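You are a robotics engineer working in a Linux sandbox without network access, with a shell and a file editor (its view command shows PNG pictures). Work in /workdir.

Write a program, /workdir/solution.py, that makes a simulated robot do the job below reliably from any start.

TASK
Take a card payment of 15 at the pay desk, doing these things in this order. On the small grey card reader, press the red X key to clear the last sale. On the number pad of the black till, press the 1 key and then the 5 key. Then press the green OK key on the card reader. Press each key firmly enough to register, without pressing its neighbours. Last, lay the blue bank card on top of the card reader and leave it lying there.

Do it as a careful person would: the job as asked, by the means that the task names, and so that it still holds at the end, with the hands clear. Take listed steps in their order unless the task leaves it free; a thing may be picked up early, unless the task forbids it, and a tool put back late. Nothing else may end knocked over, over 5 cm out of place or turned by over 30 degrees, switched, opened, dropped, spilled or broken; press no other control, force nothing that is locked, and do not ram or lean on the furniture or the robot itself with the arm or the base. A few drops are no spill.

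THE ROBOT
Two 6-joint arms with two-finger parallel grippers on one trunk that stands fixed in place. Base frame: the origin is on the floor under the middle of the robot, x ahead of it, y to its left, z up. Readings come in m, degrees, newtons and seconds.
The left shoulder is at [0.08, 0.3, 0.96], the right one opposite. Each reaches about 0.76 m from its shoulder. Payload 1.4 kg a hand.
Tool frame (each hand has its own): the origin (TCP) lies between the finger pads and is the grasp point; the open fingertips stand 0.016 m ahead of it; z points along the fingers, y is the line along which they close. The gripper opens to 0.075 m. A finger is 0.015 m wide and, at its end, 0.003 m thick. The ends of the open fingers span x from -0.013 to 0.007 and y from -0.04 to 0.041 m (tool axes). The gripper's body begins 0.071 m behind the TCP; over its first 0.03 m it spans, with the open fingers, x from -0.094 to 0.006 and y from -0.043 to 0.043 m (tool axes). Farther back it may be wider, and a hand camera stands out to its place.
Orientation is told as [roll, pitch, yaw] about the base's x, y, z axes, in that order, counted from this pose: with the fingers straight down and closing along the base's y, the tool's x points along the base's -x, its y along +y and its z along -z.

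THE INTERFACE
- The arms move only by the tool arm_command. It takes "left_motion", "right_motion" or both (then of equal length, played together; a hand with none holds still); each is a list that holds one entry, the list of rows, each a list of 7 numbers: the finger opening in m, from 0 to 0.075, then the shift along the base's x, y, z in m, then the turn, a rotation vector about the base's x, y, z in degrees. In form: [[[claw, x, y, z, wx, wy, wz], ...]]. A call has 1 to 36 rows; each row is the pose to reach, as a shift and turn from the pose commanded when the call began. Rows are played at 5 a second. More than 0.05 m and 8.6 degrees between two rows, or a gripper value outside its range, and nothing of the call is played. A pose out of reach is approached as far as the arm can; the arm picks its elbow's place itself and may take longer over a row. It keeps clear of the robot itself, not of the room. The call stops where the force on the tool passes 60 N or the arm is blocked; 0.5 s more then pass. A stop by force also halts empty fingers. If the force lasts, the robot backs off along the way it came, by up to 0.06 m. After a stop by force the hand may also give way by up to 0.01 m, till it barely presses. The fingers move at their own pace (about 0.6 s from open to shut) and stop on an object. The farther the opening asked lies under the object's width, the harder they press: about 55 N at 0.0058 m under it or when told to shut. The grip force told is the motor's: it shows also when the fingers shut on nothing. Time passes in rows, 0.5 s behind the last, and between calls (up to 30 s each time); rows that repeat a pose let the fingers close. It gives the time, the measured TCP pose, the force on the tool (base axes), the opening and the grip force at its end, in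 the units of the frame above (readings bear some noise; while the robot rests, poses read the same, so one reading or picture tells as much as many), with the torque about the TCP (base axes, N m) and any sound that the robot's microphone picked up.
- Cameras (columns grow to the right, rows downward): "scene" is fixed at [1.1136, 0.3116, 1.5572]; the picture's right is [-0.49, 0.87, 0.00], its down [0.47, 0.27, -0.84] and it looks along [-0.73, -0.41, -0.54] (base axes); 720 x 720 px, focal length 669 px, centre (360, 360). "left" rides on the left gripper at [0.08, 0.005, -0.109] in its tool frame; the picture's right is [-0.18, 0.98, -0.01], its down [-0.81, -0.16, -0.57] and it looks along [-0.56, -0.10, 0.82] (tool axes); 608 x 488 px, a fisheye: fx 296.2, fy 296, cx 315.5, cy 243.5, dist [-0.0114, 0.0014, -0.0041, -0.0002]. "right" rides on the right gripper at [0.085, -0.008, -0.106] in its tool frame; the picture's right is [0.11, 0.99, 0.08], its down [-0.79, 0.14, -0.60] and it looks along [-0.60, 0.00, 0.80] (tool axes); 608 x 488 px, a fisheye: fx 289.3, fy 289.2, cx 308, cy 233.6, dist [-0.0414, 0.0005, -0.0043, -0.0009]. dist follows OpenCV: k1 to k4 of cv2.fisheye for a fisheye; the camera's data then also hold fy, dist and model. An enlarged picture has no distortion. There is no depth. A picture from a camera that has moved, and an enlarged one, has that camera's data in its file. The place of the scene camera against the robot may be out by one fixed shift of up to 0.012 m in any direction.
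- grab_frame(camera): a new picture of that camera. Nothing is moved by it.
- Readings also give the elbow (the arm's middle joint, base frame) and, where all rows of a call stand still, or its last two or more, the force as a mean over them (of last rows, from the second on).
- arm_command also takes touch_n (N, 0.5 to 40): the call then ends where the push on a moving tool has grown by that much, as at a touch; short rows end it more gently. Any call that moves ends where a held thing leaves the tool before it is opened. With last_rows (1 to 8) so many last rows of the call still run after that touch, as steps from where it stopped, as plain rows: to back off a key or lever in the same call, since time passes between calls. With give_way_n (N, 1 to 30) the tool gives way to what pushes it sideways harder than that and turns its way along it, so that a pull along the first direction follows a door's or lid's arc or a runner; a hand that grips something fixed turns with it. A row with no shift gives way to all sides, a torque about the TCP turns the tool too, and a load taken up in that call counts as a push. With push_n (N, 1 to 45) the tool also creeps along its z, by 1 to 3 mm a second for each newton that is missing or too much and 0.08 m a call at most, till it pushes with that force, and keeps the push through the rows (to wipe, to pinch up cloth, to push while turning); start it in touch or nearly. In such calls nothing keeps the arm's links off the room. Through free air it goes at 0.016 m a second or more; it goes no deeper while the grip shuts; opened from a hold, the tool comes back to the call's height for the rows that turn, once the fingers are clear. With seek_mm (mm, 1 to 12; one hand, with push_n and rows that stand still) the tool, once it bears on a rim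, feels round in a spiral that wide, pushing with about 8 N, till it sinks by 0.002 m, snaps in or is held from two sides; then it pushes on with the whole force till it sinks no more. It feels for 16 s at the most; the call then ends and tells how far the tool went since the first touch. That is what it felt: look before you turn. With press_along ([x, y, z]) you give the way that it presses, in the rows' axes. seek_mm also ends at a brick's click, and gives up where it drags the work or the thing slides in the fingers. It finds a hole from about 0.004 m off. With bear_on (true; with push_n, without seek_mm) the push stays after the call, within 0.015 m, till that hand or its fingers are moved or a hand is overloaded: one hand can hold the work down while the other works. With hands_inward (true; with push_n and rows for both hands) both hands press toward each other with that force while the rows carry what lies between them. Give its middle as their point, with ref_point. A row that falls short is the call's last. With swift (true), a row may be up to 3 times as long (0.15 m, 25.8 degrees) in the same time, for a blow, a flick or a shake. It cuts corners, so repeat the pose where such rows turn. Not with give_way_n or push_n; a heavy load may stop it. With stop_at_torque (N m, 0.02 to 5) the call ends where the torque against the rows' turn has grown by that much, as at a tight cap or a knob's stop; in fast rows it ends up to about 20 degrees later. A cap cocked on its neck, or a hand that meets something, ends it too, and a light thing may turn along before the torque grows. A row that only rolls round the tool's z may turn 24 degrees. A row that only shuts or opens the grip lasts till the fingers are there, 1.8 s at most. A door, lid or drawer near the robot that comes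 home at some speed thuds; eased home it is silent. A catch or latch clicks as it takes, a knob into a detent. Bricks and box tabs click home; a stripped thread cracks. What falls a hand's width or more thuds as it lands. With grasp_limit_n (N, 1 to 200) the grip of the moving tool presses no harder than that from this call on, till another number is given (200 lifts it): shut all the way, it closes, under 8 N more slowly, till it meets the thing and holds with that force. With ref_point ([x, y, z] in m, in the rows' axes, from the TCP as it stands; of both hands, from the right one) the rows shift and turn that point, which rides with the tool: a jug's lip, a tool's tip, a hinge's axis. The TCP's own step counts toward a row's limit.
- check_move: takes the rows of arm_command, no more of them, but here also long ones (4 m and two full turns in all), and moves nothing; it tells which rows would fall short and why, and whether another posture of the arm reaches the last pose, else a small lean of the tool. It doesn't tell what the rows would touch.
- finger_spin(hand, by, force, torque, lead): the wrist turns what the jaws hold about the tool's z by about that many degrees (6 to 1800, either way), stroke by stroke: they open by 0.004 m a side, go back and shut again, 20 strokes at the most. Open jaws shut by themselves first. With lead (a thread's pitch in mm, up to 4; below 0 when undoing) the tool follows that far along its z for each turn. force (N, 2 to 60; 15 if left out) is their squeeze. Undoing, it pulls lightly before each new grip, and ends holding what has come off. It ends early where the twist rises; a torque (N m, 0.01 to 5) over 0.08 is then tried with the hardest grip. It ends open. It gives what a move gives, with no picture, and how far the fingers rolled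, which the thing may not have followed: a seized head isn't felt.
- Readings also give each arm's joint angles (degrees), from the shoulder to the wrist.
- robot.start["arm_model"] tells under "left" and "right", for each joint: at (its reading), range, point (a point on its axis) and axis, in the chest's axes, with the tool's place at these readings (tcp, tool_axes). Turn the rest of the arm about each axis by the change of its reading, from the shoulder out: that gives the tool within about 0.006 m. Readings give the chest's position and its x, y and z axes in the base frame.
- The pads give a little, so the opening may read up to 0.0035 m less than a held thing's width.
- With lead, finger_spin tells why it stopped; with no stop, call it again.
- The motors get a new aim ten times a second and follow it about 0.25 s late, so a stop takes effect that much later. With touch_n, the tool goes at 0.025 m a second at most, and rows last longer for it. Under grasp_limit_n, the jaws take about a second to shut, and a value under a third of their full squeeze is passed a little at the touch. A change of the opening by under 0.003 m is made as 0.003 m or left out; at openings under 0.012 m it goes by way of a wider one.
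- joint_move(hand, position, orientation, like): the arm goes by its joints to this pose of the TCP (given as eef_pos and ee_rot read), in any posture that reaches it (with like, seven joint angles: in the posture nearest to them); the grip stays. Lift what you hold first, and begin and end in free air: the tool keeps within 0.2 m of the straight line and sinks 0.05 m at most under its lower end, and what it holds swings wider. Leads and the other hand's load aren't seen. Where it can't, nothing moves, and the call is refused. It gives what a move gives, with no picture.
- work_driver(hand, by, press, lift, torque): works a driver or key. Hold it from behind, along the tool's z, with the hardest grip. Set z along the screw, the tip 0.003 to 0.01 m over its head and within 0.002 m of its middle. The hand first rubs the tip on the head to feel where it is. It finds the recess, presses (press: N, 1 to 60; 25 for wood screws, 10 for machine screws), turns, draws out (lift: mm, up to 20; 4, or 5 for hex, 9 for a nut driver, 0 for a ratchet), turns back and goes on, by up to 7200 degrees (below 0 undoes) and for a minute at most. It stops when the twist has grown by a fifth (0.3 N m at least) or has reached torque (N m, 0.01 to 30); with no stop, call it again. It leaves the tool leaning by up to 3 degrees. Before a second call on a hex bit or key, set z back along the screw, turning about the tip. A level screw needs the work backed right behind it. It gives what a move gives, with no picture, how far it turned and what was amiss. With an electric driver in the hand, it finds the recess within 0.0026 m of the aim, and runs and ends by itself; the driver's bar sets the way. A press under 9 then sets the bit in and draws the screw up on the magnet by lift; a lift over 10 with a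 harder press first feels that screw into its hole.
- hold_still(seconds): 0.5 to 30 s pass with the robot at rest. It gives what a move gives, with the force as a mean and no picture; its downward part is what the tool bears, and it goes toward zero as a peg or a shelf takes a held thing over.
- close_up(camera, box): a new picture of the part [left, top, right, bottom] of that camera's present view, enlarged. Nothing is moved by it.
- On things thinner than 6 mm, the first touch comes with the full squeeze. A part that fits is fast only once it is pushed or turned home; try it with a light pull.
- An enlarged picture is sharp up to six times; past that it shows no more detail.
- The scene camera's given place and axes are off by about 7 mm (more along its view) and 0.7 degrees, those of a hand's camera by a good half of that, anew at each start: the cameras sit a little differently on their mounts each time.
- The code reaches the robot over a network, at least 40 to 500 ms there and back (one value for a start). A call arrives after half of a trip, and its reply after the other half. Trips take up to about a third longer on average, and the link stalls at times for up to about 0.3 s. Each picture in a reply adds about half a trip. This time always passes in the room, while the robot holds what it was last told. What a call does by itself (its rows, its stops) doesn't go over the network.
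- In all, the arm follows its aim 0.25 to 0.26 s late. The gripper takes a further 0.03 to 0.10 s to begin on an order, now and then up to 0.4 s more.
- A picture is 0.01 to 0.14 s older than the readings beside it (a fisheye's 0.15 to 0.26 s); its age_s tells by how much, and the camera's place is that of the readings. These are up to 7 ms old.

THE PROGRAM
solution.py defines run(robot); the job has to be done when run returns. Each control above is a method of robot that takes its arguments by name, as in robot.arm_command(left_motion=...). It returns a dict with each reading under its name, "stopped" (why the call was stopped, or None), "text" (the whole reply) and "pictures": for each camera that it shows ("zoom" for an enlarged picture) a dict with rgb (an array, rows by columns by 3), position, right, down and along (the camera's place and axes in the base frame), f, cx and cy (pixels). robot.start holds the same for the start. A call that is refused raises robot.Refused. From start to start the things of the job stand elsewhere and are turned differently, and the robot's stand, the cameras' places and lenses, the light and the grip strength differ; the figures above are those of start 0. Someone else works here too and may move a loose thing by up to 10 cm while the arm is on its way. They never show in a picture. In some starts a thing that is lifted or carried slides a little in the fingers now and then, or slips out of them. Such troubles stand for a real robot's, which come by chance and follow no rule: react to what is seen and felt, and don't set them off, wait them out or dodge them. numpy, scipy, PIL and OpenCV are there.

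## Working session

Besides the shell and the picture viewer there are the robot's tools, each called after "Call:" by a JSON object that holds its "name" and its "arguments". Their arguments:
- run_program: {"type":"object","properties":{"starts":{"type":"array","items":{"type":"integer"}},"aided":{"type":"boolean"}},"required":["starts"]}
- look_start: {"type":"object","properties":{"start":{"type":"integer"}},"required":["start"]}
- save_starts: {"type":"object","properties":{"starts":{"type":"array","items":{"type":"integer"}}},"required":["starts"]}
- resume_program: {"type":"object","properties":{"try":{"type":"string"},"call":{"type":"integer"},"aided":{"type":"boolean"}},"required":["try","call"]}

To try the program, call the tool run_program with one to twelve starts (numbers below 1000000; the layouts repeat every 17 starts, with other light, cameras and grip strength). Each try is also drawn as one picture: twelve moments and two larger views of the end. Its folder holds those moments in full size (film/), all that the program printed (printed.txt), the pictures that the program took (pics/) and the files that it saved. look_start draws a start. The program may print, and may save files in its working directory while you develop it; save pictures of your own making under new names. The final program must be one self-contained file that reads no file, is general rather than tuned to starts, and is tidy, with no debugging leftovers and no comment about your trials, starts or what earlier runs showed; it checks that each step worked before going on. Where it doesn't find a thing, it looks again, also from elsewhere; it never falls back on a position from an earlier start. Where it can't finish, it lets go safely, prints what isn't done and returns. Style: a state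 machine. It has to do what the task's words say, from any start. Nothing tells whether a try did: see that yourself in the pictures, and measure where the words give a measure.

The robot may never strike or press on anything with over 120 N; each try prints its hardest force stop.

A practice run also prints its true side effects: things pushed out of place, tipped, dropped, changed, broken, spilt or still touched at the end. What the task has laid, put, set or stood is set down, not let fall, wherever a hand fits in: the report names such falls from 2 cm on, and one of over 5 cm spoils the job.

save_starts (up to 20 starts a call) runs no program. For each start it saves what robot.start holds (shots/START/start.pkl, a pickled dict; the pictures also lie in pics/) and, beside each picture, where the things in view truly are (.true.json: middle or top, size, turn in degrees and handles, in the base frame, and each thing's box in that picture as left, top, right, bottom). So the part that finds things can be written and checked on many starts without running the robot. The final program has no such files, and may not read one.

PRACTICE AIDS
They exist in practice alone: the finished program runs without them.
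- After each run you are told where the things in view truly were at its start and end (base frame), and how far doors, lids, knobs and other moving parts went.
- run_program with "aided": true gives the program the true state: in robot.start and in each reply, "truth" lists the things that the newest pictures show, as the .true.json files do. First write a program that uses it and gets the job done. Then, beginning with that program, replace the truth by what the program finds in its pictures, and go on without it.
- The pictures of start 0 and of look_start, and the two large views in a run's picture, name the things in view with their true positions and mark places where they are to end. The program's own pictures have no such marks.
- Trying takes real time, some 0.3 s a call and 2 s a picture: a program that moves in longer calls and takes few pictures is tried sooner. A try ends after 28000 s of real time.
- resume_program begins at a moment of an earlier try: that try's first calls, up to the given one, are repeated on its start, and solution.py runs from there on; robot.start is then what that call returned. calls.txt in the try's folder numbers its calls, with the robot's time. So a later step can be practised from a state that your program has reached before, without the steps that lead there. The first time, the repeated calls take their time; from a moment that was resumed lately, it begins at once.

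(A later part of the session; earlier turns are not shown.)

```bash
            for x, inward, z in ((0.21, 0, 1.0), (0.18, 0.35, 0.98), (0.17, 0, 0.98), (0.18, -0.35, 0.98)):
                tip = np.array([x, y * (1 - inward), z])
                self.travel(hand, Pose(tip, attitude(heading(tip - ARM_BASE[hand.side]) / 2, 86, 0)))
                views.append(hand.look(hand.tip.p, 0.065))
                shift, clarity = max(camera_shift(views[-1:]), camera_shift(views), key=lambda fit: fit[1]) \
                    if views[1:] else camera_shift(views)
                DEBUG['log']('fingers', hand.side, shift * 1000, clarity)
                if clarity > 0.45:
                    break
            if clarity < 0.2:
                raise Failure(f"the {hand.side} camera does not show its fingertips clearly")
            hand.camera_shift = hand.camera_shift + shift
            hand.claw = 0.0
            self.park(hand)
        return State.SURVEY

    def survey(self):
        for thing in (TILL, READER):
            self.locate(thing)
        return State.CLEAR_SALE

    def press_key(self):
        device, label, next_state = KEY_STEPS[self.state]
        hand = self.use(self.hand_for(device))
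        contact, above = self.desk.choose(hand, press_options(hand, device, self.desk.places[device], label))
        self.travel(hand, above)
        for height in (0.02, 0.007):
            self.track(hand, device)
            pad = self.desk.places[device] @ device.pad
            normal = pad.R[:, 2]
            contact = touching(pad(device.key(label)), contact.R, normal)
            hand.settle(contact.shifted(height * normal))
        for force in (8, 14, 24):
            miss = hand.tip.p - contact.p
            if norm(miss - (miss @ normal) * normal) > 0.25 * device.key_size:
                break
            stroke = [inverse(hand.side, contact.shifted(height * normal))
                      for height in (0.002, -0.002, -0.003, -0.003, -0.003, -0.002, 0.012, 0.03)]
            told = hand.follow(stroke, 0.06, np.outer([0, 0, 1, 1, 1, 0, 0, 0], -force * normal))
            DEBUG['log']('press', label, force, pad.R.T @ miss * 1000, told.count('click'))
            if "click" in told:
                return next_state
            self.track(hand, device)
            contact = touching((self.desk.places[device] @ device.pad)(device.key(label)), contact.R, normal)
            hand.settle(contact.shifted(0.007 * normal))
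        self.desk.shunned.append(contact)
        hand.move(contact.shifted(0.04 * normal))
        raise Failure("the key did not click")

    def find_card(self):
        """Find the card, the counter's edge near it, and what lies in between."""
        self.left.claw = 0.0
        self.locate(CARD)
        card = self.desk.places[CARD]
        if self.over_reader(card):
            return State.CHECK_CARD
        view = self.overlook(np.clip(card.p[1], 0.0, 0.55))
        self.spot(CARD, view)
        self.empty_grip = self.left.reading("grip_force")
        self.desk.edge = find_edge(view, upright([0.35, view.tip.p[1], self.desk.height], 0), 0.13, 0.25, 14)
        if self.desk.edge is None:
            raise Failure("the counter's edge does not show")
        points = find_clutter(view, self.desk.edge)
        sight_lines = points + np.linspace(0, 0.2, 6)[:, None, None] * (view.camera.p - points)
        self.desk.clutter = points[(self.desk.device_distance(sight_lines).min(0) > 0.015)
                                   & (box_distance(self.desk.places[CARD].local(points), CARD_HALF) > 0.005)]
        return State.SLIDE_CARD

    def card_at_edge(self):
        """The card's pose with x pointing across the counter if the fingers fit under its end, else None."""
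        card = self.desk.top.inverse() @ self.desk.places[CARD]
        card = upright(card.p, wrap(card.yaw, 180))
        fingertips = card([[GRIP_DEPTH - CARD_HALF[0], y, 0] for y in (-FINGER_FACE, FINGER_FACE)])
        return self.desk.top @ card if fingertips[:, 0].max() < -0.004 and abs(card.yaw) < 38 else None

    def slide_card(self):
        """One stroke toward the edge, with the fingertips pressing on the card."""
        hand, desk = self.use(self.left), self.desk
        card, goal = desk.places[CARD], desk.slide_path(hand)[0]
        way, turn = goal.p - card.p, wrap(goal.yaw - card.yaw, 180)
        inside, outward = desk.top.local(card.p)[0], -way @ desk.top.R[:, 0]
        share = min(0.14 / norm(way), (inside - 0.035) / outward if inside > 0.07 and outward > 0 else 1, 1)
        way = share * way * [1, 1, 0]
        twist = np.sign(turn) * min(1.3 * share * abs(turn) + 3, 600 * norm(way), 65)
        touch = card.p + 0.008 * desk.top.R[:, 0]
        first, last, above, _ = desk.choose(hand, stroke_options(hand, touch, touch + way, twist))
        self.travel(hand, above)
        self.track(hand, CARD)
        edge_seen = inside - share * outward < 0.05 and self.measure_edge(hand)
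        if self.card_at_edge() and desk.cheapest(hand, grasp_options(self.card_at_edge()), GRIP_OPENING)[1]:
            return State.TAKE_CARD

        card, across = desk.places[CARD], desk.top.R[:, 0]
        end = desk.top.local(card.p + way)[0]
        if share == 1 and desk.top.local(goal.p)[0] < 0.02 or end < 0.03:
            way += across * ((EDGE_MARGIN if edge_seen else 0.03) - end)
        first = touching(card.p + 0.008 * across - 0.002 * UP, first.R)
        last = touching(card.p + 0.008 * across - 0.002 * UP + way, last.R)
        stroke, force = hand.line(first, last), -4 * UP
        hand.move(first.shifted(0.008 * UP))
        hand.follow([inverse("left", first)] * 3 + stroke, 0.04, [0 * force] + [force] * (len(stroke) + 2))
        lifted = hand.line(hand.tip, hand.tip.shifted(0.04 * UP))
        hand.follow([hand.joints] * 2 + lifted, 0.05, [force] + [0 * force] * (len(lifted) + 1))
        desk.places[CARD] = upright(card.p + way, card.yaw + 0.7 * twist)
        moved = self.measure(hand, CARD)
        if moved is None or norm(moved.p - card.p - way) > 0.01 + 0.5 * norm(way):
            raise Failure("the card did not follow the fingers")
        return State.SLIDE_CARD

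    def take_card(self):
        """Take the card's overhanging end by its faces."""
        hand, desk = self.left, self.desk
        card = desk.places[CARD] = self.card_at_edge()
        options = []
        for roll in (-90, 90):
            laying = min(desk.cheapest(hand, lay_options(desk.places[READER], roll), 0.05)[0], 30)
            options += [(cost + laying, poses) for cost, poses in grasp_options(card, [roll])]
        grasp, ready = desk.choose(hand, options, GRIP_OPENING)
        hand.claw = GRIP_OPENING
        self.travel(hand, ready)
        grasp = self.track(hand, CARD) @ grasp
        hand.move(grasp.shifted(0.006 * UP - 0.028 * grasp.R[:, 2]))
        grasp = self.track(hand, CARD) @ grasp
        hand.settle(grasp, 0.03)
        DEBUG['log']('grasp err', (hand.tip.p - grasp.p) * 1000)
        hand.grip(0.014)
        hand.grip(0.0)
        self.holding = True
        DEBUG['held'](self)
        hand.move(grasp.shifted(0.055 * UP + 0.045 * card.R[:, 0]), 0.05)
        DEBUG['held'](self)
        if not self.card_in_hand():
            raise Failure("the fingers hold nothing")
        return State.LAY_CARD

    def lay_card(self):
        """Rest the card's far end on the reader, then let its near end down with the lower finger."""
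        hand, desk = self.left, self.desk
        roll = 90 * np.sign(hand.tip.R[2, 1])
        options = list(lay_options(desk.places[READER], roll))
        options += [(cost + 15, poses) for cost, poses in lay_options(desk.places[READER], -roll)]
        hold, release = desk.choose(hand, options, 0.05)
        steeper = [(abs(dip - 35) / 10 + abs(lift - 0.05) / 0.03,
                    [Pose(hold.p + lift * UP - back * hold.R[:, 2], attitude(heading(hold.R[:, 2]), dip, roll))])
                   for dip, lift, back in product((25, 35, 45), (0.05, 0.08), (0, 0.02))]
        self.travel(hand, *desk.choose(hand, steeper), 0.1)
        motion = self.track(hand, READER)
        hold, release = motion @ hold, motion @ release
        hand.move(hold.shifted(0.02 * UP))
        hand.settle(hold, 0.03)
        DEBUG['held'](self)
        if not self.card_in_hand():
            raise Failure("the card has slipped out of the fingers")
        self.holding = False
        hand.grip(0.012)
        hand.move(release, 0.012, claw=0.05)
        forward_way = unit(hold.R[:, 2] * [1, 1, 0])
        desk.places[CARD] = upright(release.p + 0.03 * forward_way - 0.012 * UP, heading(forward_way))
        hand.move(release.shifted(-0.035 * forward_way), 0.04)
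        hand.move(release.shifted(0.07 * UP - 0.04 * forward_way))
        return State.CHECK_CARD

    def check_card(self):
        hand, desk = self.left, self.desk
        hand.claw = 0.0
        self.travel(hand, *desk.choose(hand, lookout_options(hand, (desk.places[READER] @ DECK).p)))
        self.measure(hand, READER)
        card = self.measure(hand, CARD)
        if card is None or not self.over_reader(card):
            desk.shunned.append(hand.tip)
            raise Failure("the card does not show on the card reader")
        DEBUG['log']('on reader', desk.places[READER].local(card.p) * 1000)
        return State.DONE

    def finish(self):
        """Leave the hands empty and clear, and tell how far the job got."""
        for hand in (self.left, self.right):
            try:
                self.park(hand)
            except (Failure, self.robot.Refused) as problem:
                print(f"The {hand.side} hand stays where it is: {problem}")
        DEBUG['end'](self)
        if self.state is State.DONE:
            print("The payment is taken and the card lies on the card reader.")
        else:
            states = list(State)
            print("Not done: " + "; ".join(state.value for state in states[states.index(self.state):-1]))


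def run(robot):
    Payment(robot).run()
E
python3 - <<'E'
s=open('/workdir/src/10_base.py').read()
s=s.replace("from dataclasses import dataclass\n","from collections import Counter\nfrom dataclasses import dataclass\nfrom enum import Enum\n")
a=s.index("            eye = self.tip.local(self.camera.p)");b=s.index("        return seen")
s=s[:a]+"            seen &= ~hidden_by_hand(self.tip.local(self.camera.p), self.tip.local(points), self.opening)\n"+s[b:]
open('/workdir/src/10_base.py','w').write(s)
s=open('/workdir/src/20_fingers.py').read()
s=s.replace("CORNER = np.array([0.0052, 0.0, 0.0])\n","")
s=s.replace('''def finger_outline(''','''def hidden_by_hand(eye, points, opening):
    """Which points the fingers and the gripper hide from the camera at eye, all in the tip frame."""
    ray = points - eye
    share = (FINGER_FACE - eye[0]) / np.minimum(ray[..., 0], -1e-6)
    side, back = np.abs(eye[1] + share * ray[..., 1]), -eye[2] - share * ray[..., 2]
    finger = (back > -0.0005) & (side < opening / 2 + finger_thickness(back) + 0.0003) \\
        & (side > opening / 2 * (1 - back / 0.09) - 0.003)
    return (share < 1) & (finger | (back > 0.058))


def finger_outline(''')
open('/workdir/src/20_fingers.py','w').write(s)
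E
cat > dev/dbg.py <<'E'


import pickle,time
np.set_printoptions(precision=1,suppress=True,linewidth=190)
DEBUG={'n':-1,'t':0}
def _log(*a):
    with open('log.txt','a') as f: print('%5.1f'%DEBUG['t'],*[round(float(x),2) if isinstance(x,(float,np.floating)) else x for x in a],file=f)
def truth(r):
    T=DEBUG.setdefault('T',{});T.update({o['name']:o for o in r.get('truth',[])});return T
def _told(h):
    DEBUG['t']=h.readings['time'];truth(h.readings)
    t=[l for l in h.readings['text'].split('\n') if l.strip() and not l.startswith(('left','right','chest','time'))]
    if t: _log('   told:',t)
    e=h.read_tip.p-forward(h.side,h.command).p
    if norm(e)>.014: _log('   lagging',e*1e3,h.reading('contact_force'))
def _view(v):
    DEBUG['n']+=1
    d=dict(v.__dict__);d['rgb']=v.rgb.astype(np.uint8);d['camera']=(v.camera.p,v.camera.R);d['tip']=v.tip and (v.tip.p,v.tip.R)
    j=DEBUG.get('job');d['places']={k.name:(p.p,p.R) for k,p in j.desk.places.items()};d['top']=(j.desk.top.p,j.desk.top.R)
    pickle.dump(d,open('v%03d.pkl'%DEBUG['n'],'wb'))
def _state(j):
    DEBUG['job']=j
    if j.state is State.PREPARE: truth(j.robot.start)
    if SKIP_KEYS and j.state is State.CLEAR_SALE: j.state=State.CONFIRM
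    _log('==',j.state.name)
def _seen(j,how,thing,p):
    if how=='spot' and p is not None: DEBUG['sc']=DEBUG.get('share' if thing is CARD else 'score');return
    _log(' ',how,thing.name,'v%d'%DEBUG['n'],p and p.p*1e3,p and round(p.yaw),DEBUG.get('share' if thing is CARD else 'score'))
def _held(j):
    h=j.left;t=DEBUG['T'].get('bank card');_log('  held',h.opening,h.reading('grip_force'),j.empty_grip,t and h.tip.local(t['centre'])*1e3)
def _end(j):
    _log('offsets',j.left.offsets,j.right.offsets,'cpu',time.process_time())
DEBUG.update(log=_log,told=_told,view=_view,state=_state,seen=_seen,held=_held,end=_end)
_print=print
def print(*a,**k):
    if 'file' not in k: _log('!!',*a)
    _print(*a,**k)
SKIP_KEYS=False
E
cat > dev/build.sh <<'E'
#!/bin/sh
cd /workdir
if [ "$1" = final ]; then cat src/*.py | grep -v 'DEBUG\[' > solution.py
else cat src/*.py dev/dbg.py > solution.py; [ -n "$1" ] && echo "$1" >> solution.py; fi
python3 -m py_compile solution.py
E
chmod +x dev/build.sh; dev/build.sh
cat >> dev/lib.py <<'E'
DEBUG['log']=lambda *a:None
class FakeRobot:
    def __init__(s,i): s.start=pickle.load(open(f'/workdir/shots/{i}/start.pkl','rb'))
E
cat > dev/t8.py <<'E'
exec(open('dev/lib.py').read())
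np.set_printoptions(precision=0)
for i in range(17):
    T=true_start(i);r=FakeRobot(i);L,R=Hand(r,'left'),Hand(r,'right');d=Desk()
    d.places={READER:true_reader(T),TILL:true_till(T),CARD:true_card(T)};d.height=d.places[CARD].p[2];d.edge=upright([.33,.2,0],0)
    out=[];t0=time.time()
    for h,D,k in((L,READER,'X'),(L,READER,'OK'),(R,TILL,'1'),(R,TILL,'5')):
        c,p=d.cheapest(h,press_options(h,D,d.places[D],k));out.append('%s %.1f %s'%(k,c,p and inverse(h.side,p[0])[[2,4,5]]))
    t1=time.time()
    for roll in(-90,90):
        c,p=d.cheapest(L,lay_options(d.places[READER],roll),.05);out.append('lay %.1f %s'%(c,p and round(wrap(heading(p[0].R[:,2])-d.places[READER].yaw,180))))
    t2=time.time();d.slide_path(L)
    print(i,*out,'t %.1f %.1f %.1f'%((t1-t0)/4,t2-t1,time.time()-t2))
E
python3 dev/t8.py
```

```text
0 X 5.2 [64.  3. 71.] OK 4.9 [ 69.  -3. -71.] 1 1.7 [ 64.  10. -84.] 5 2.1 [ 64.  11. -83.] lay 4.6 10 lay 5.9 27 t 0.1 0.1 0.3
1 X 1.0 [104.  14. -88.] OK 0.5 [102. -14.  88.] 1 0.9 [ 67.  10. -70.] 5 1.2 [ 67.  11. -69.] lay 3.2 14 lay 7.4 -34 t 0.1 0.1 0.3
2 X 4.1 [ 64.  -3. -86.] OK 3.8 [  62.    6. -101.] 1 1.4 [ 67.  11. -69.] 5 1.7 [ 66.  -4. -57.] lay 3.4 6 lay 0.7 1 t 0.1 0.1 0.3
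3 X 0.5 [ 71.   4. -56.] OK 0.8 [  72.    7. -101.] 1 1.4 [ 63.  11. -69.] 5 1.9 [ 63.  12. -68.] lay 11.4 -35 lay 1.9 -3 t 0.1 0.1 0.3
4 X 0.6 [ 93.  14. -88.] OK 0.6 [ 89. -14.  73.] 1 1.4 [ 64.  11. -69.] 5 2.0 [ 64.  12. -68.] lay 5.5 24 lay 5.0 -24 t 0.1 0.1 0.3
5 X 0.9 [  67.   12. -102.] OK 1.3 [ 68. -22.  88.] 1 2.2 [ 62.  27. -96.] 5 2.8 [ 59.  29. -94.] lay 12.6 -40 lay 2.0 -3 t 0.1 0.1 0.3
6 X 0.4 [ 72.  -1. -41.] OK 0.5 [ 83.   7. -86.] 1 2.1 [ 70.  11. -83.] 5 2.6 [ 58.  11. -83.] lay 3.7 1 lay 0.9 -3 t 0.1 0.1 0.3
7 X 4.0 [ 66. -13. -70.] OK 3.4 [  65.   12. -102.] 1 1.4 [ 64.  11. -69.] 5 1.9 [ 64.  12. -68.] lay 3.8 10 lay 1.1 6 t 0.1 0.1 0.3
8 X 3.6 [ 68.  -6. 101.] OK 4.4 [61. 15. 72.] 1 2.1 [ 71.  11. -83.] 5 2.4 [ 59.  11. -83.] lay 0.8 -1 lay 3.6 -10 t 0.1 0.1 0.3
9 X 1.1 [ 66.  -3. -70.] OK 1.5 [  63.    9. -102.] 1 1.5 [ 65.  10. -84.] 5 2.0 [ 66.  11. -83.] lay 7.6 -24 lay 1.4 -3 t 0.1 0.1 0.3
10 X 1.8 [ 67. -12. 102.] OK 2.1 [69.  3. 70.] 1 2.4 [ 63.  12. -83.] 5 3.0 [ 60.  12. -82.] lay 0.8 3 lay 3.8 -1 t 0.1 0.1 0.3
11 X 2.7 [70.  3. 70.] OK 4.0 [66. -6. 86.] 1 3.2 [ 56.  12. -82.] 5 6.5 [ 50.  13. -97.] lay 2.0 -12 lay 4.3 -10 t 0.1 0.1 0.3
12 X 3.7 [  61.    7. -101.] OK 3.4 [  66.    6. -101.] 1 2.0 [ 65.  11. -83.] 5 2.8 [ 65.  12. -82.] lay 3.5 6 lay 0.7 -3 t 0.1 0.1 0.3
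13 X 1.3 [  71.   22. -103.] OK 1.0 [72. -6. 71.] 1 2.2 [ 62.  27. -96.] 5 2.9 [ 66.  12. -82.] lay 4.6 24 lay 13.0 -47 t 0.1 0.1 0.3
14 X 2.8 [ 67.  -6. 101.] OK 3.4 [ 63.  -7. 101.] 1 2.0 [ 70.  11. -83.] 5 2.4 [ 59.  11. -83.] lay 0.7 -1 lay 3.4 -6 t 0.1 0.1 0.3
15 X 3.4 [  60.    9. -100.] OK 3.3 [59. -9. 70.] 1 1.5 [ 68.  10. -84.] 5 2.1 [ 70.  11. -83.] lay 10.8 -35 lay 7.2 -38 t 0.1 0.1 0.3
16 X 0.4 [ 77.  10. -87.] OK 0.8 [  83.    7. -101.] 1 3.8 [ 60.  12. -97.] 5 5.4 [ 51.  12. -97.] lay 12.1 -40 lay 5.0 -28 t 0.1 0.1 0.3
```

Call:
{"name": "run_program", "arguments": {"starts": [3,0], "aided": true}}

```text
start 3: the program ran to its end; ended at 279 s after 143 calls; force stops 0; side effects: none; picture: runs/012_start3/film.png
truly, at the start (base frame, m): card reader cancel key middle [0.54, 0.241, 0.916], slid to -0.0 (shut 0.0, open 0.002); till one key middle [0.644, -0.281, 1.052], slid to -0.0 (shut 0.0, open 0.002); till five key middle [0.665, -0.307, 1.06], slid to -0.0 (shut 0.0, open 0.002); card reader enter key middle [0.514, 0.22, 0.916], slid to -0.0 (shut 0.0, open 0.002); bank card middle [0.416, 0.238, 0.892], turned 22.0 degrees; card reader middle [0.572, 0.172, 0.918], turned -142.0 degrees; salad token middle [0.536, 0.341, 0.894], turned -69.0 degrees; salad token middle [0.499, 0.444, 0.894], turned -65.0 degrees; card reader five key middle [0.547, 0.205, 0.922], slid to -0.0 (shut 0.0, open 0.002); salad token middle [0.478, 0.52, 0.894], turned 167.0 degrees; salad token middle [0.557, 0.446, 0.894], turned 171.0 degrees; till cash key middle [0.61, -0.423, 1.045], slid to -0.0 (shut 0.0, open 0.002); salad token middle [0.549, 0.555, 0.894], turned -69.0 degrees; till void key middle [0.679, -0.428, 1.067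], slid to -0.0 (shut 0.0, open 0.002)
truly, at the end (base frame, m): card reader cancel key middle [0.54, 0.241, 0.916], slid to -0.0 (shut 0.0, open 0.002); till one key middle [0.644, -0.281, 1.052], slid to -0.0 (shut 0.0, open 0.002); till five key middle [0.665, -0.307, 1.06], slid to -0.0 (shut 0.0, open 0.002); card reader enter key middle [0.514, 0.22, 0.916], slid to -0.0 (shut 0.0, open 0.002); bank card middle [0.563, 0.17, 0.927], turned 37.0 degrees; card reader middle [0.572, 0.172, 0.918], turned -142.0 degrees; salad token middle [0.478, 0.52, 0.894], turned 167.0 degrees; salad token middle [0.499, 0.444, 0.894], turned -65.0 degrees; salad token middle [0.536, 0.341, 0.894], turned -69.0 degrees; till cash key middle [0.61, -0.423, 1.045], slid to -0.0 (shut 0.0, open 0.002); salad token middle [0.557, 0.446, 0.894], turned 171.0 degrees; salad token middle [0.549, 0.555, 0.894], turned -69.0 degrees; card reader five key middle [0.547, 0.205, 0.922], slid to -0.0 (shut 0.0, open 0.002); till void key middle [0.679, -0.428, 1.067], slid to -0.0 (shut 0.0, open 0.002); till cash drawer middle [0.667, -0.308, 0.928], slid to 0.0 (shut 0.0, open 0.3)
truly, parts that move: card reader cancel key slides from 0 (shut) to 2 (open) mm: -0 at the start, -0 to -0 on the way, -0 at the end; till one key slides from 0 (shut) to 2 (open) mm: -0 at the start, -0 to -0 on the way, -0 at the end; till five key slides from 0 (shut) to 2 (open) mm: -0 at the start, -0 to -0 on the way, -0 at the end; card reader enter key slides from 0 (shut) to 2 (open) mm: -0 at the start, -0 to -0 on the way, -0 at the end; card reader five key slides from 0 (shut) to 2 (open) mm: -0 at the start, -0 to -0 on the way, -0 at the end; till cash key slides from 0 (shut) to 2 (open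) mm: -0 at the start, -0 to -0 on the way, -0 at the end; till void key slides from 0 (shut) to 2 (open) mm: -0 at the start, -0 to -0 on the way, -0 at the end; till cash drawer slides from 0 (shut) to 300 (open) mm: 0 at the start, 0 to 0 on the way, 0 at the end
Trouble while checking that the card lies on the card reader: the card does not show on the card reader
Trouble while finding the bank card: the left arm finds no posture for it
Trouble while finding the bank card: the left arm finds no posture for it
Trouble while finding the bank card: the left arm finds no posture for it
Trouble while finding the bank card: the left arm finds no posture for it
Trouble while finding the bank card: the left arm finds no posture for it
Trouble while finding the bank card: the left arm finds no posture for it
Not done: finding the bank card; sliding the card to the counter's edge; picking up the card; laying the card on the card reader; checking that the card lies on the card reader

start 0: the program ran to its end; ended at 216 s after 133 calls; force stops 0; side effects: bank card is still touched; picture: runs/012_start0/film.png
truly, at the start (base frame, m): card reader cancel key middle [0.557, -0.003, 0.924], slid to -0.0 (shut 0.0, open 0.002); till one key middle [0.65, -0.27, 1.061], slid to -0.0 (shut 0.0, open 0.002); till five key middle [0.672, -0.295, 1.068], slid to -0.0 (shut 0.0, open 0.002); card reader enter key middle [0.563, 0.029, 0.924], slid to -0.0 (shut 0.0, open 0.002); bank card middle [0.565, 0.144, 0.9], turned -175.0 degrees; card reader middle [0.488, 0.027, 0.926], turned 79.0 degrees; salad token middle [0.461, 0.325, 0.902], turned -66.0 degrees; salad token middle [0.532, 0.382, 0.902], turned -169.0 degrees; salad token middle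 [0.506, 0.444, 0.902], turned -104.0 degrees; salad token middle [0.506, 0.517, 0.902], turned -148.0 degrees; card reader five key middle [0.528, 0.019, 0.93], slid to -0.0 (shut 0.0, open 0.002); salad token middle [0.428, 0.629, 0.902], turned -131.0 degrees; till cash key middle [0.623, -0.414, 1.053], slid to -0.0 (shut 0.0, open 0.002); index card middle [0.603, 0.526, 0.901], turned -46.0 degrees
truly, at the end (base frame, m): card reader cancel key middle [0.559, -0.006, 0.924], slid to -0.0 (shut 0.0, open 0.002); till one key middle [0.65, -0.27, 1.061], slid to -0.0 (shut 0.0, open 0.002); till five key middle [0.672, -0.295, 1.068], slid to -0.0 (shut 0.0, open 0.002); card reader enter key middle [0.566, 0.026, 0.924], slid to -0.0 (shut 0.0, open 0.002); bank card middle [0.284, 0.422, 1.039], turned -153.0 degrees; card reader middle [0.491, 0.026, 0.926], turned 78.0 degrees; salad token middle [0.461, 0.325, 0.902], turned -66.0 degrees; salad token middle [0.506, 0.444, 0.902], turned -104.0 degrees; salad token middle [0.506, 0.517, 0.902], turned -148.0 degrees; salad token middle [0.532, 0.382, 0.902], turned -169.0 degrees; salad token middle [0.428, 0.629, 0.902], turned -131.0 degrees; till cash key middle [0.623, -0.414, 1.053], slid to -0.0 (shut 0.0, open 0.002); index card middle [0.603, 0.526, 0.901], turned -46.0 degrees; till void key middle [0.691, -0.416, 1.075], slid to -0.0 (shut 0.0, open 0.002)
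truly, parts that move: card reader cancel key slides from 0 (shut) to 2 (open) mm: -0 at the start, -0 to -0 on the way, -0 at the end; till one key slides from 0 (shut) to 2 (open) mm: -0 at the start, -0 to -0 on the way, -0 at the end; till five key slides from 0 (shut) to 2 (open) mm: -0 at the start, -0 to -0 on the way, -0 at the end; card reader enter key slides from 0 (shut) to 2 (open) mm: -0 at the start, -0 to -0 on the way, -0 at the end; card reader five key slides from 0 (shut) to 2 (open) mm: -0 at the start, -0 to -0 on the way, -0 at the end; till cash key slides from 0 (shut) to 2 (open) mm: -0 at the start, -0 to -0 on the way, -0 at the end; till void key slides from 0 (shut) to 2 (open) mm: -0 at the start, -0 to -0 on the way, -0 at the end; till cash drawer slides from 0 (shut) to 300 (open) mm: 0 at the start, 0 to 0 on the way, 0 at the end
Trouble while picking up the card: the bank card did not show clearly where it was expected
Trouble while picking up the card: the bank card did not show clearly where it was expected
Trouble while picking up the card: the bank card did not show clearly where it was expected
Trouble while picking up the card: the bank card did not show clearly where it was expected
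Trouble while laying the card on the card reader: the left arm finds no posture for it
Trouble while laying the card on the card reader: the left arm finds no posture for it
Trouble while laying the card on the card reader: the left arm finds no posture for it
Trouble while laying the card on the card reader: the left arm finds no posture for it
Trouble while laying the card on the card reader: the left arm finds no posture for it
Trouble while laying the card on the card reader: the left arm finds no posture for it
Not done: laying the card on the card reader; checking that the card lies on the card reader
```

```bash
cd /workdir && ls && wc -l src/*.py dev/*.py && cat src/10_base.py src/20_fingers.py
```

```text
__pycache__
dev
pics
runs
shots
solution.py
src
start0
   195 src/10_base.py
    57 src/20_fingers.py
   198 src/30_keypads.py
   164 src/40_card.py
    71 src/50_arm.py
   138 src/60_hand.py
   214 src/70_plans.py
   391 src/80_job.py
    67 dev/base0.py
    38 dev/dbg.py
    18 dev/fing.py
    50 dev/fing2.py
    20 dev/geo.py
    34 dev/lib.py
    19 dev/m.py
    31 dev/rect0.py
     6 dev/show.py
    17 dev/t1.py
    14 dev/t2.py
     8 dev/t3.py
    21 dev/t4.py
    13 dev/t5.py
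    27 dev/t6.py
    13 dev/t7.py
    13 dev/t8.py
    16 dev/tile.py
     9 dev/views.py
    47 dev/x1.py
    29 dev/x2.py
    31 dev/x3.py
    40 dev/x4.py
  2009 total
from collections import Counter
from dataclasses import dataclass
from enum import Enum
from itertools import product

import cv2
import numpy as np
from scipy import ndimage
from scipy.optimize import least_squares
from scipy.spatial.transform import Rotation

UP = np.array([0.0, 0.0, 1.0])


class Failure(Exception):
    """A step did not work."""


# ---------------------------------------------------------------- geometry

def rot(axis, degrees):
    c, s = np.cos(np.radians(degrees)), np.sin(np.radians(degrees))
    return np.array({"x": [[1, 0, 0], [0, c, -s], [0, s, c]],
                     "y": [[c, 0, s], [0, 1, 0], [-s, 0, c]],
                     "z": [[c, -s, 0], [s, c, 0], [0, 0, 1]]}[axis])


def from_rotvec(degrees):
    return Rotation.from_rotvec(degrees, degrees=True).as_matrix()


def to_rotvec(matrix):
    return Rotation.from_matrix(matrix).as_rotvec(degrees=True)


def norm(v):
    return np.linalg.norm(v, axis=-1)


def unit(v):
    return v / np.maximum(norm(v), 1e-12)[..., None]


def heading(v):
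    return np.degrees(np.arctan2(v[1], v[0]))


def wrap(degrees, period=360):
    return (degrees + period / 2) % period - period / 2


def plane_grid(box, step):
    """Points of the plane z = 0 inside box (x0, x1, y0, y1), as rows by columns."""
    x0, x1, y0, y1 = box
    x, y = np.meshgrid(x0 + step * np.arange(round((x1 - x0) / step) + 1),
                       y0 + step * np.arange(round((y1 - y0) / step) + 1))
    return np.stack([x, y, np.zeros_like(x)], -1)


@dataclass
class Pose:
    p: np.ndarray
    R: np.ndarray

    def __call__(self, points):
        return np.asarray(points, float) @ self.R.T + self.p

    def __matmul__(self, other):
        return Pose(self(other.p), self.R @ other.R)

    def local(self, points):
        return (np.asarray(points, float) - self.p) @ self.R

    def inverse(self):
        return Pose(-self.p @ self.R, self.R.T)

    def shifted(self, by):
        return Pose(self.p + by, self.R)

    def turned(self, turn, about):
        return Pose(about + turn @ (self.p - about), turn @ self.R)

    @property
    def yaw(self):
        return heading(self.R[:, 0])


def upright(p, yaw):
    return Pose(np.array(p, float), rot("z", yaw))


# ---------------------------------------------------------------- pictures

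class View:
    """A picture with its camera. For a hand camera, tip is the pose of that hand's fingertips."""

    def __init__(self, picture):
        self.rgb = np.ascontiguousarray(picture["rgb"]).astype(np.float32)
        axes = np.column_stack([picture[k] for k in ("right", "down", "along")])
        self.camera = Pose(np.array(picture["position"], float), Rotation.from_matrix(axes).as_matrix())
        self.focal = np.array([picture["f"], picture.get("fy", picture["f"])], float)
        self.centre = np.array([picture["cx"], picture["cy"]], float) - 0.5
        self.fisheye = np.array(picture["dist"], float) if picture.get("model") == "fisheye" else None
        self.size = np.array(self.rgb.shape[1::-1])
        self.tip = None
        self.opening = 0.0

    def _bend(self, angle):
        return np.polyval([*self.fisheye[::-1], 1.0], angle ** 2)

    def project(self, points):
        c = self.camera.local(points)
        if self.fisheye is None:
            scale = 1 / np.maximum(c[..., 2], 1e-4)
        else:
            radius = np.maximum(norm(c[..., :2]), 1e-9)
            angle = np.minimum(np.arctan2(radius, c[..., 2]), 1.5)
            scale = angle * self._bend(angle) / radius
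        return c[..., :2] * scale[..., None] * self.focal + self.centre

    def rays(self, pixels):
        xy = (np.asarray(pixels, float) - self.centre) / self.focal
        if self.fisheye is not None:
            angle = radius = np.clip(norm(xy), 1e-9, 1.25)
            for _ in range(6):
                angle = radius / self._bend(angle)
            xy = unit(xy) * np.tan(np.minimum(angle, 1.5))[..., None]
        return unit(np.concatenate([xy, np.ones_like(xy[..., :1])], -1)) @ self.camera.R.T

    def hit(self, pixels, point, normal=UP):
        """Where the rays of these pixels meet the plane through point."""
        rays = self.rays(pixels)
        reach = ((point - self.camera.p) @ normal) / np.minimum(rays @ normal, -1e-3)
        return self.camera.p + rays * reach[..., None]

    def sees(self, points):
        """Which points lie inside the picture and are not hidden by the camera's own hand."""
        pixels = self.project(points)
        seen = np.all((pixels > 1) & (pixels < self.size - 2), axis=-1)
        if self.fisheye is not None:
            seen &= norm((pixels - self.centre) / self.focal) < 1.0
        if self.tip is not None:
            seen &= ~hidden_by_hand(self.tip.local(self.camera.p), self.tip.local(points), self.opening)
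        return seen

    def box_round(self, points, margin):
        """The square part of the picture that holds these points, with a margin in metres."""
        pixels = np.clip(self.project(points).reshape(-1, 2), 0, self.size)
        half = np.ptp(pixels, axis=0).max() / 2 + self.focal[0] * margin / norm(points - self.camera.p).mean()
        half = np.clip(half, 55, 170)
        middle = np.clip((pixels.min(0) + pixels.max(0)) / 2, half, self.size - half)
        return [int(round(value)) for value in (*(middle - half), *(middle + half))]

    def colours(self, pixels, image=None):
        pixels = pixels.astype(np.float32)
        return cv2.remap(self.rgb if image is None else image, pixels[..., 0], pixels[..., 1],
                         cv2.INTER_LINEAR, borderMode=cv2.BORDER_REPLICATE)

    def sample(self, points, image=None):
        return self.colours(self.project(points), image)


def log_grey(rgb):
    return np.log(rgb.mean(-1) + 12)


def blur(image, sigma):
    return cv2.GaussianBlur(image, (0, 0), sigma)


def blobs(mask, least):
    """The pixels (column, row) of each patch of a mask with at least that area, largest first."""
    count, labels, stats, _ = cv2.connectedComponentsWithStats(mask.astype(np.uint8))
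    for i in sorted(range(1, count), key=lambda i: -stats[i, 4]):
        x, y, w, h, area = stats[i]
        if area >= least:
            yield np.argwhere(labels[y:y + h, x:x + w] == i)[:, ::-1] + [x, y]


def within_reach(point):
    return 0.2 < point[0] < 0.95 and -0.7 < point[1] < 0.85


def fit_pose(misses, guess, middle, noise, tilt_doubt=4.0):
    """The pose near the guess for which misses(pose), in metres, are least."""
    def pose(x):
        return guess.turned(from_rotvec(x[3:]), middle).shifted(x[:3])

    def residuals(x):
        return np.r_[misses(pose(x)).ravel() / noise, x[:3] / 0.05, x[3:5] / tilt_doubt, x[5] / 30]

    return pose(least_squares(residuals, np.zeros(6), loss="soft_l1", x_scale=[0.001] * 3 + [1] * 3,
                              max_nfev=40).x)


# ---------------------------------------------------------------- the fingers
# A hand's pose is that of its tip frame: tool axes, origin in the middle of the fingers' ends.

TIP_AHEAD = 0.016
FINGER_FACE = 0.0065


def finger_thickness(back):
    return np.interp(back, [0.0, 0.027, 0.07], [0.0029, 0.0075, 0.026])


def hidden_by_hand(eye, points, opening):
    """Which points the fingers and the gripper hide from the camera at eye, all in the tip frame."""
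    ray = points - eye
    share = (FINGER_FACE - eye[0]) / np.minimum(ray[..., 0], -1e-6)
    side, back = np.abs(eye[1] + share * ray[..., 1]), -eye[2] - share * ray[..., 2]
    finger = (back > -0.0005) & (side < opening / 2 + finger_thickness(back) + 0.0003) \
        & (side > opening / 2 * (1 - back / 0.09) - 0.003)
    return (share < 1) & (finger | (back > 0.058))


def finger_outline(opening):
    """Points on the outline of the fingertips as their camera sees it, and the outward directions."""
    back = np.linspace(0.003, 0.021, 10)
    points, outward = [], []
    for side in (-1, 1):
        points += [[FINGER_FACE, side * (opening / 2 + finger_thickness(b)), -b] for b in back]
        outward += [[0, side, 0]] * len(back)
        points += [[FINGER_FACE, side * (opening / 2 + y), -0.001] for y in (0.0012, 0.0016, 0.002)]
        outward += [[0, 0, 1.7]] * 3
    return np.array(points), np.array(outward)


def camera_shift(views):
    """How far a hand's camera sits from its given place (tool axes), and how clearly its fingers show."""
    ray = unit(-views[0].tip.local(views[0].camera.p))
    across = unit(np.cross(ray, [0, 1, 0]))
    axes = np.array([np.cross(across, ray), across, ray])
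    greys = [blur(log_grey(view.rgb), 1.0) for view in views]
    shift, clarity = np.zeros(3), 0.0
    for spans, counts, gap in (((0.012, 0.012, 0.021), (49, 35, 29), 0.0006),
                               ((0.0008, 0.0012, 0.003), (13, 17, 17), 0.0003)):
        shifts = shift + np.array(list(product(*map(np.linspace, np.negative(spans), spans, counts)))) @ axes
        parts = []
        for view, grey in zip(views, greys):
            points, outward = finger_outline(view.opening)
            step = np.concatenate([view.sample(view.tip(points + gap * outward - some[:, None]), grey)
                                   - view.sample(view.tip(points - gap * outward - some[:, None]), grey)
                                   for some in np.array_split(shifts, 4)])
            parts.append([np.tanh(step[:, part] / 0.6).mean(1)
                          for part in (outward[:, 1] < 0, outward[:, 1] > 0, outward[:, 2] > 0)])
        parts = np.mean(parts, 0)
        best = parts.sum(0).argmax()
        shift, clarity = shifts[best], parts[:, best].min()
    return shift, clarity
```

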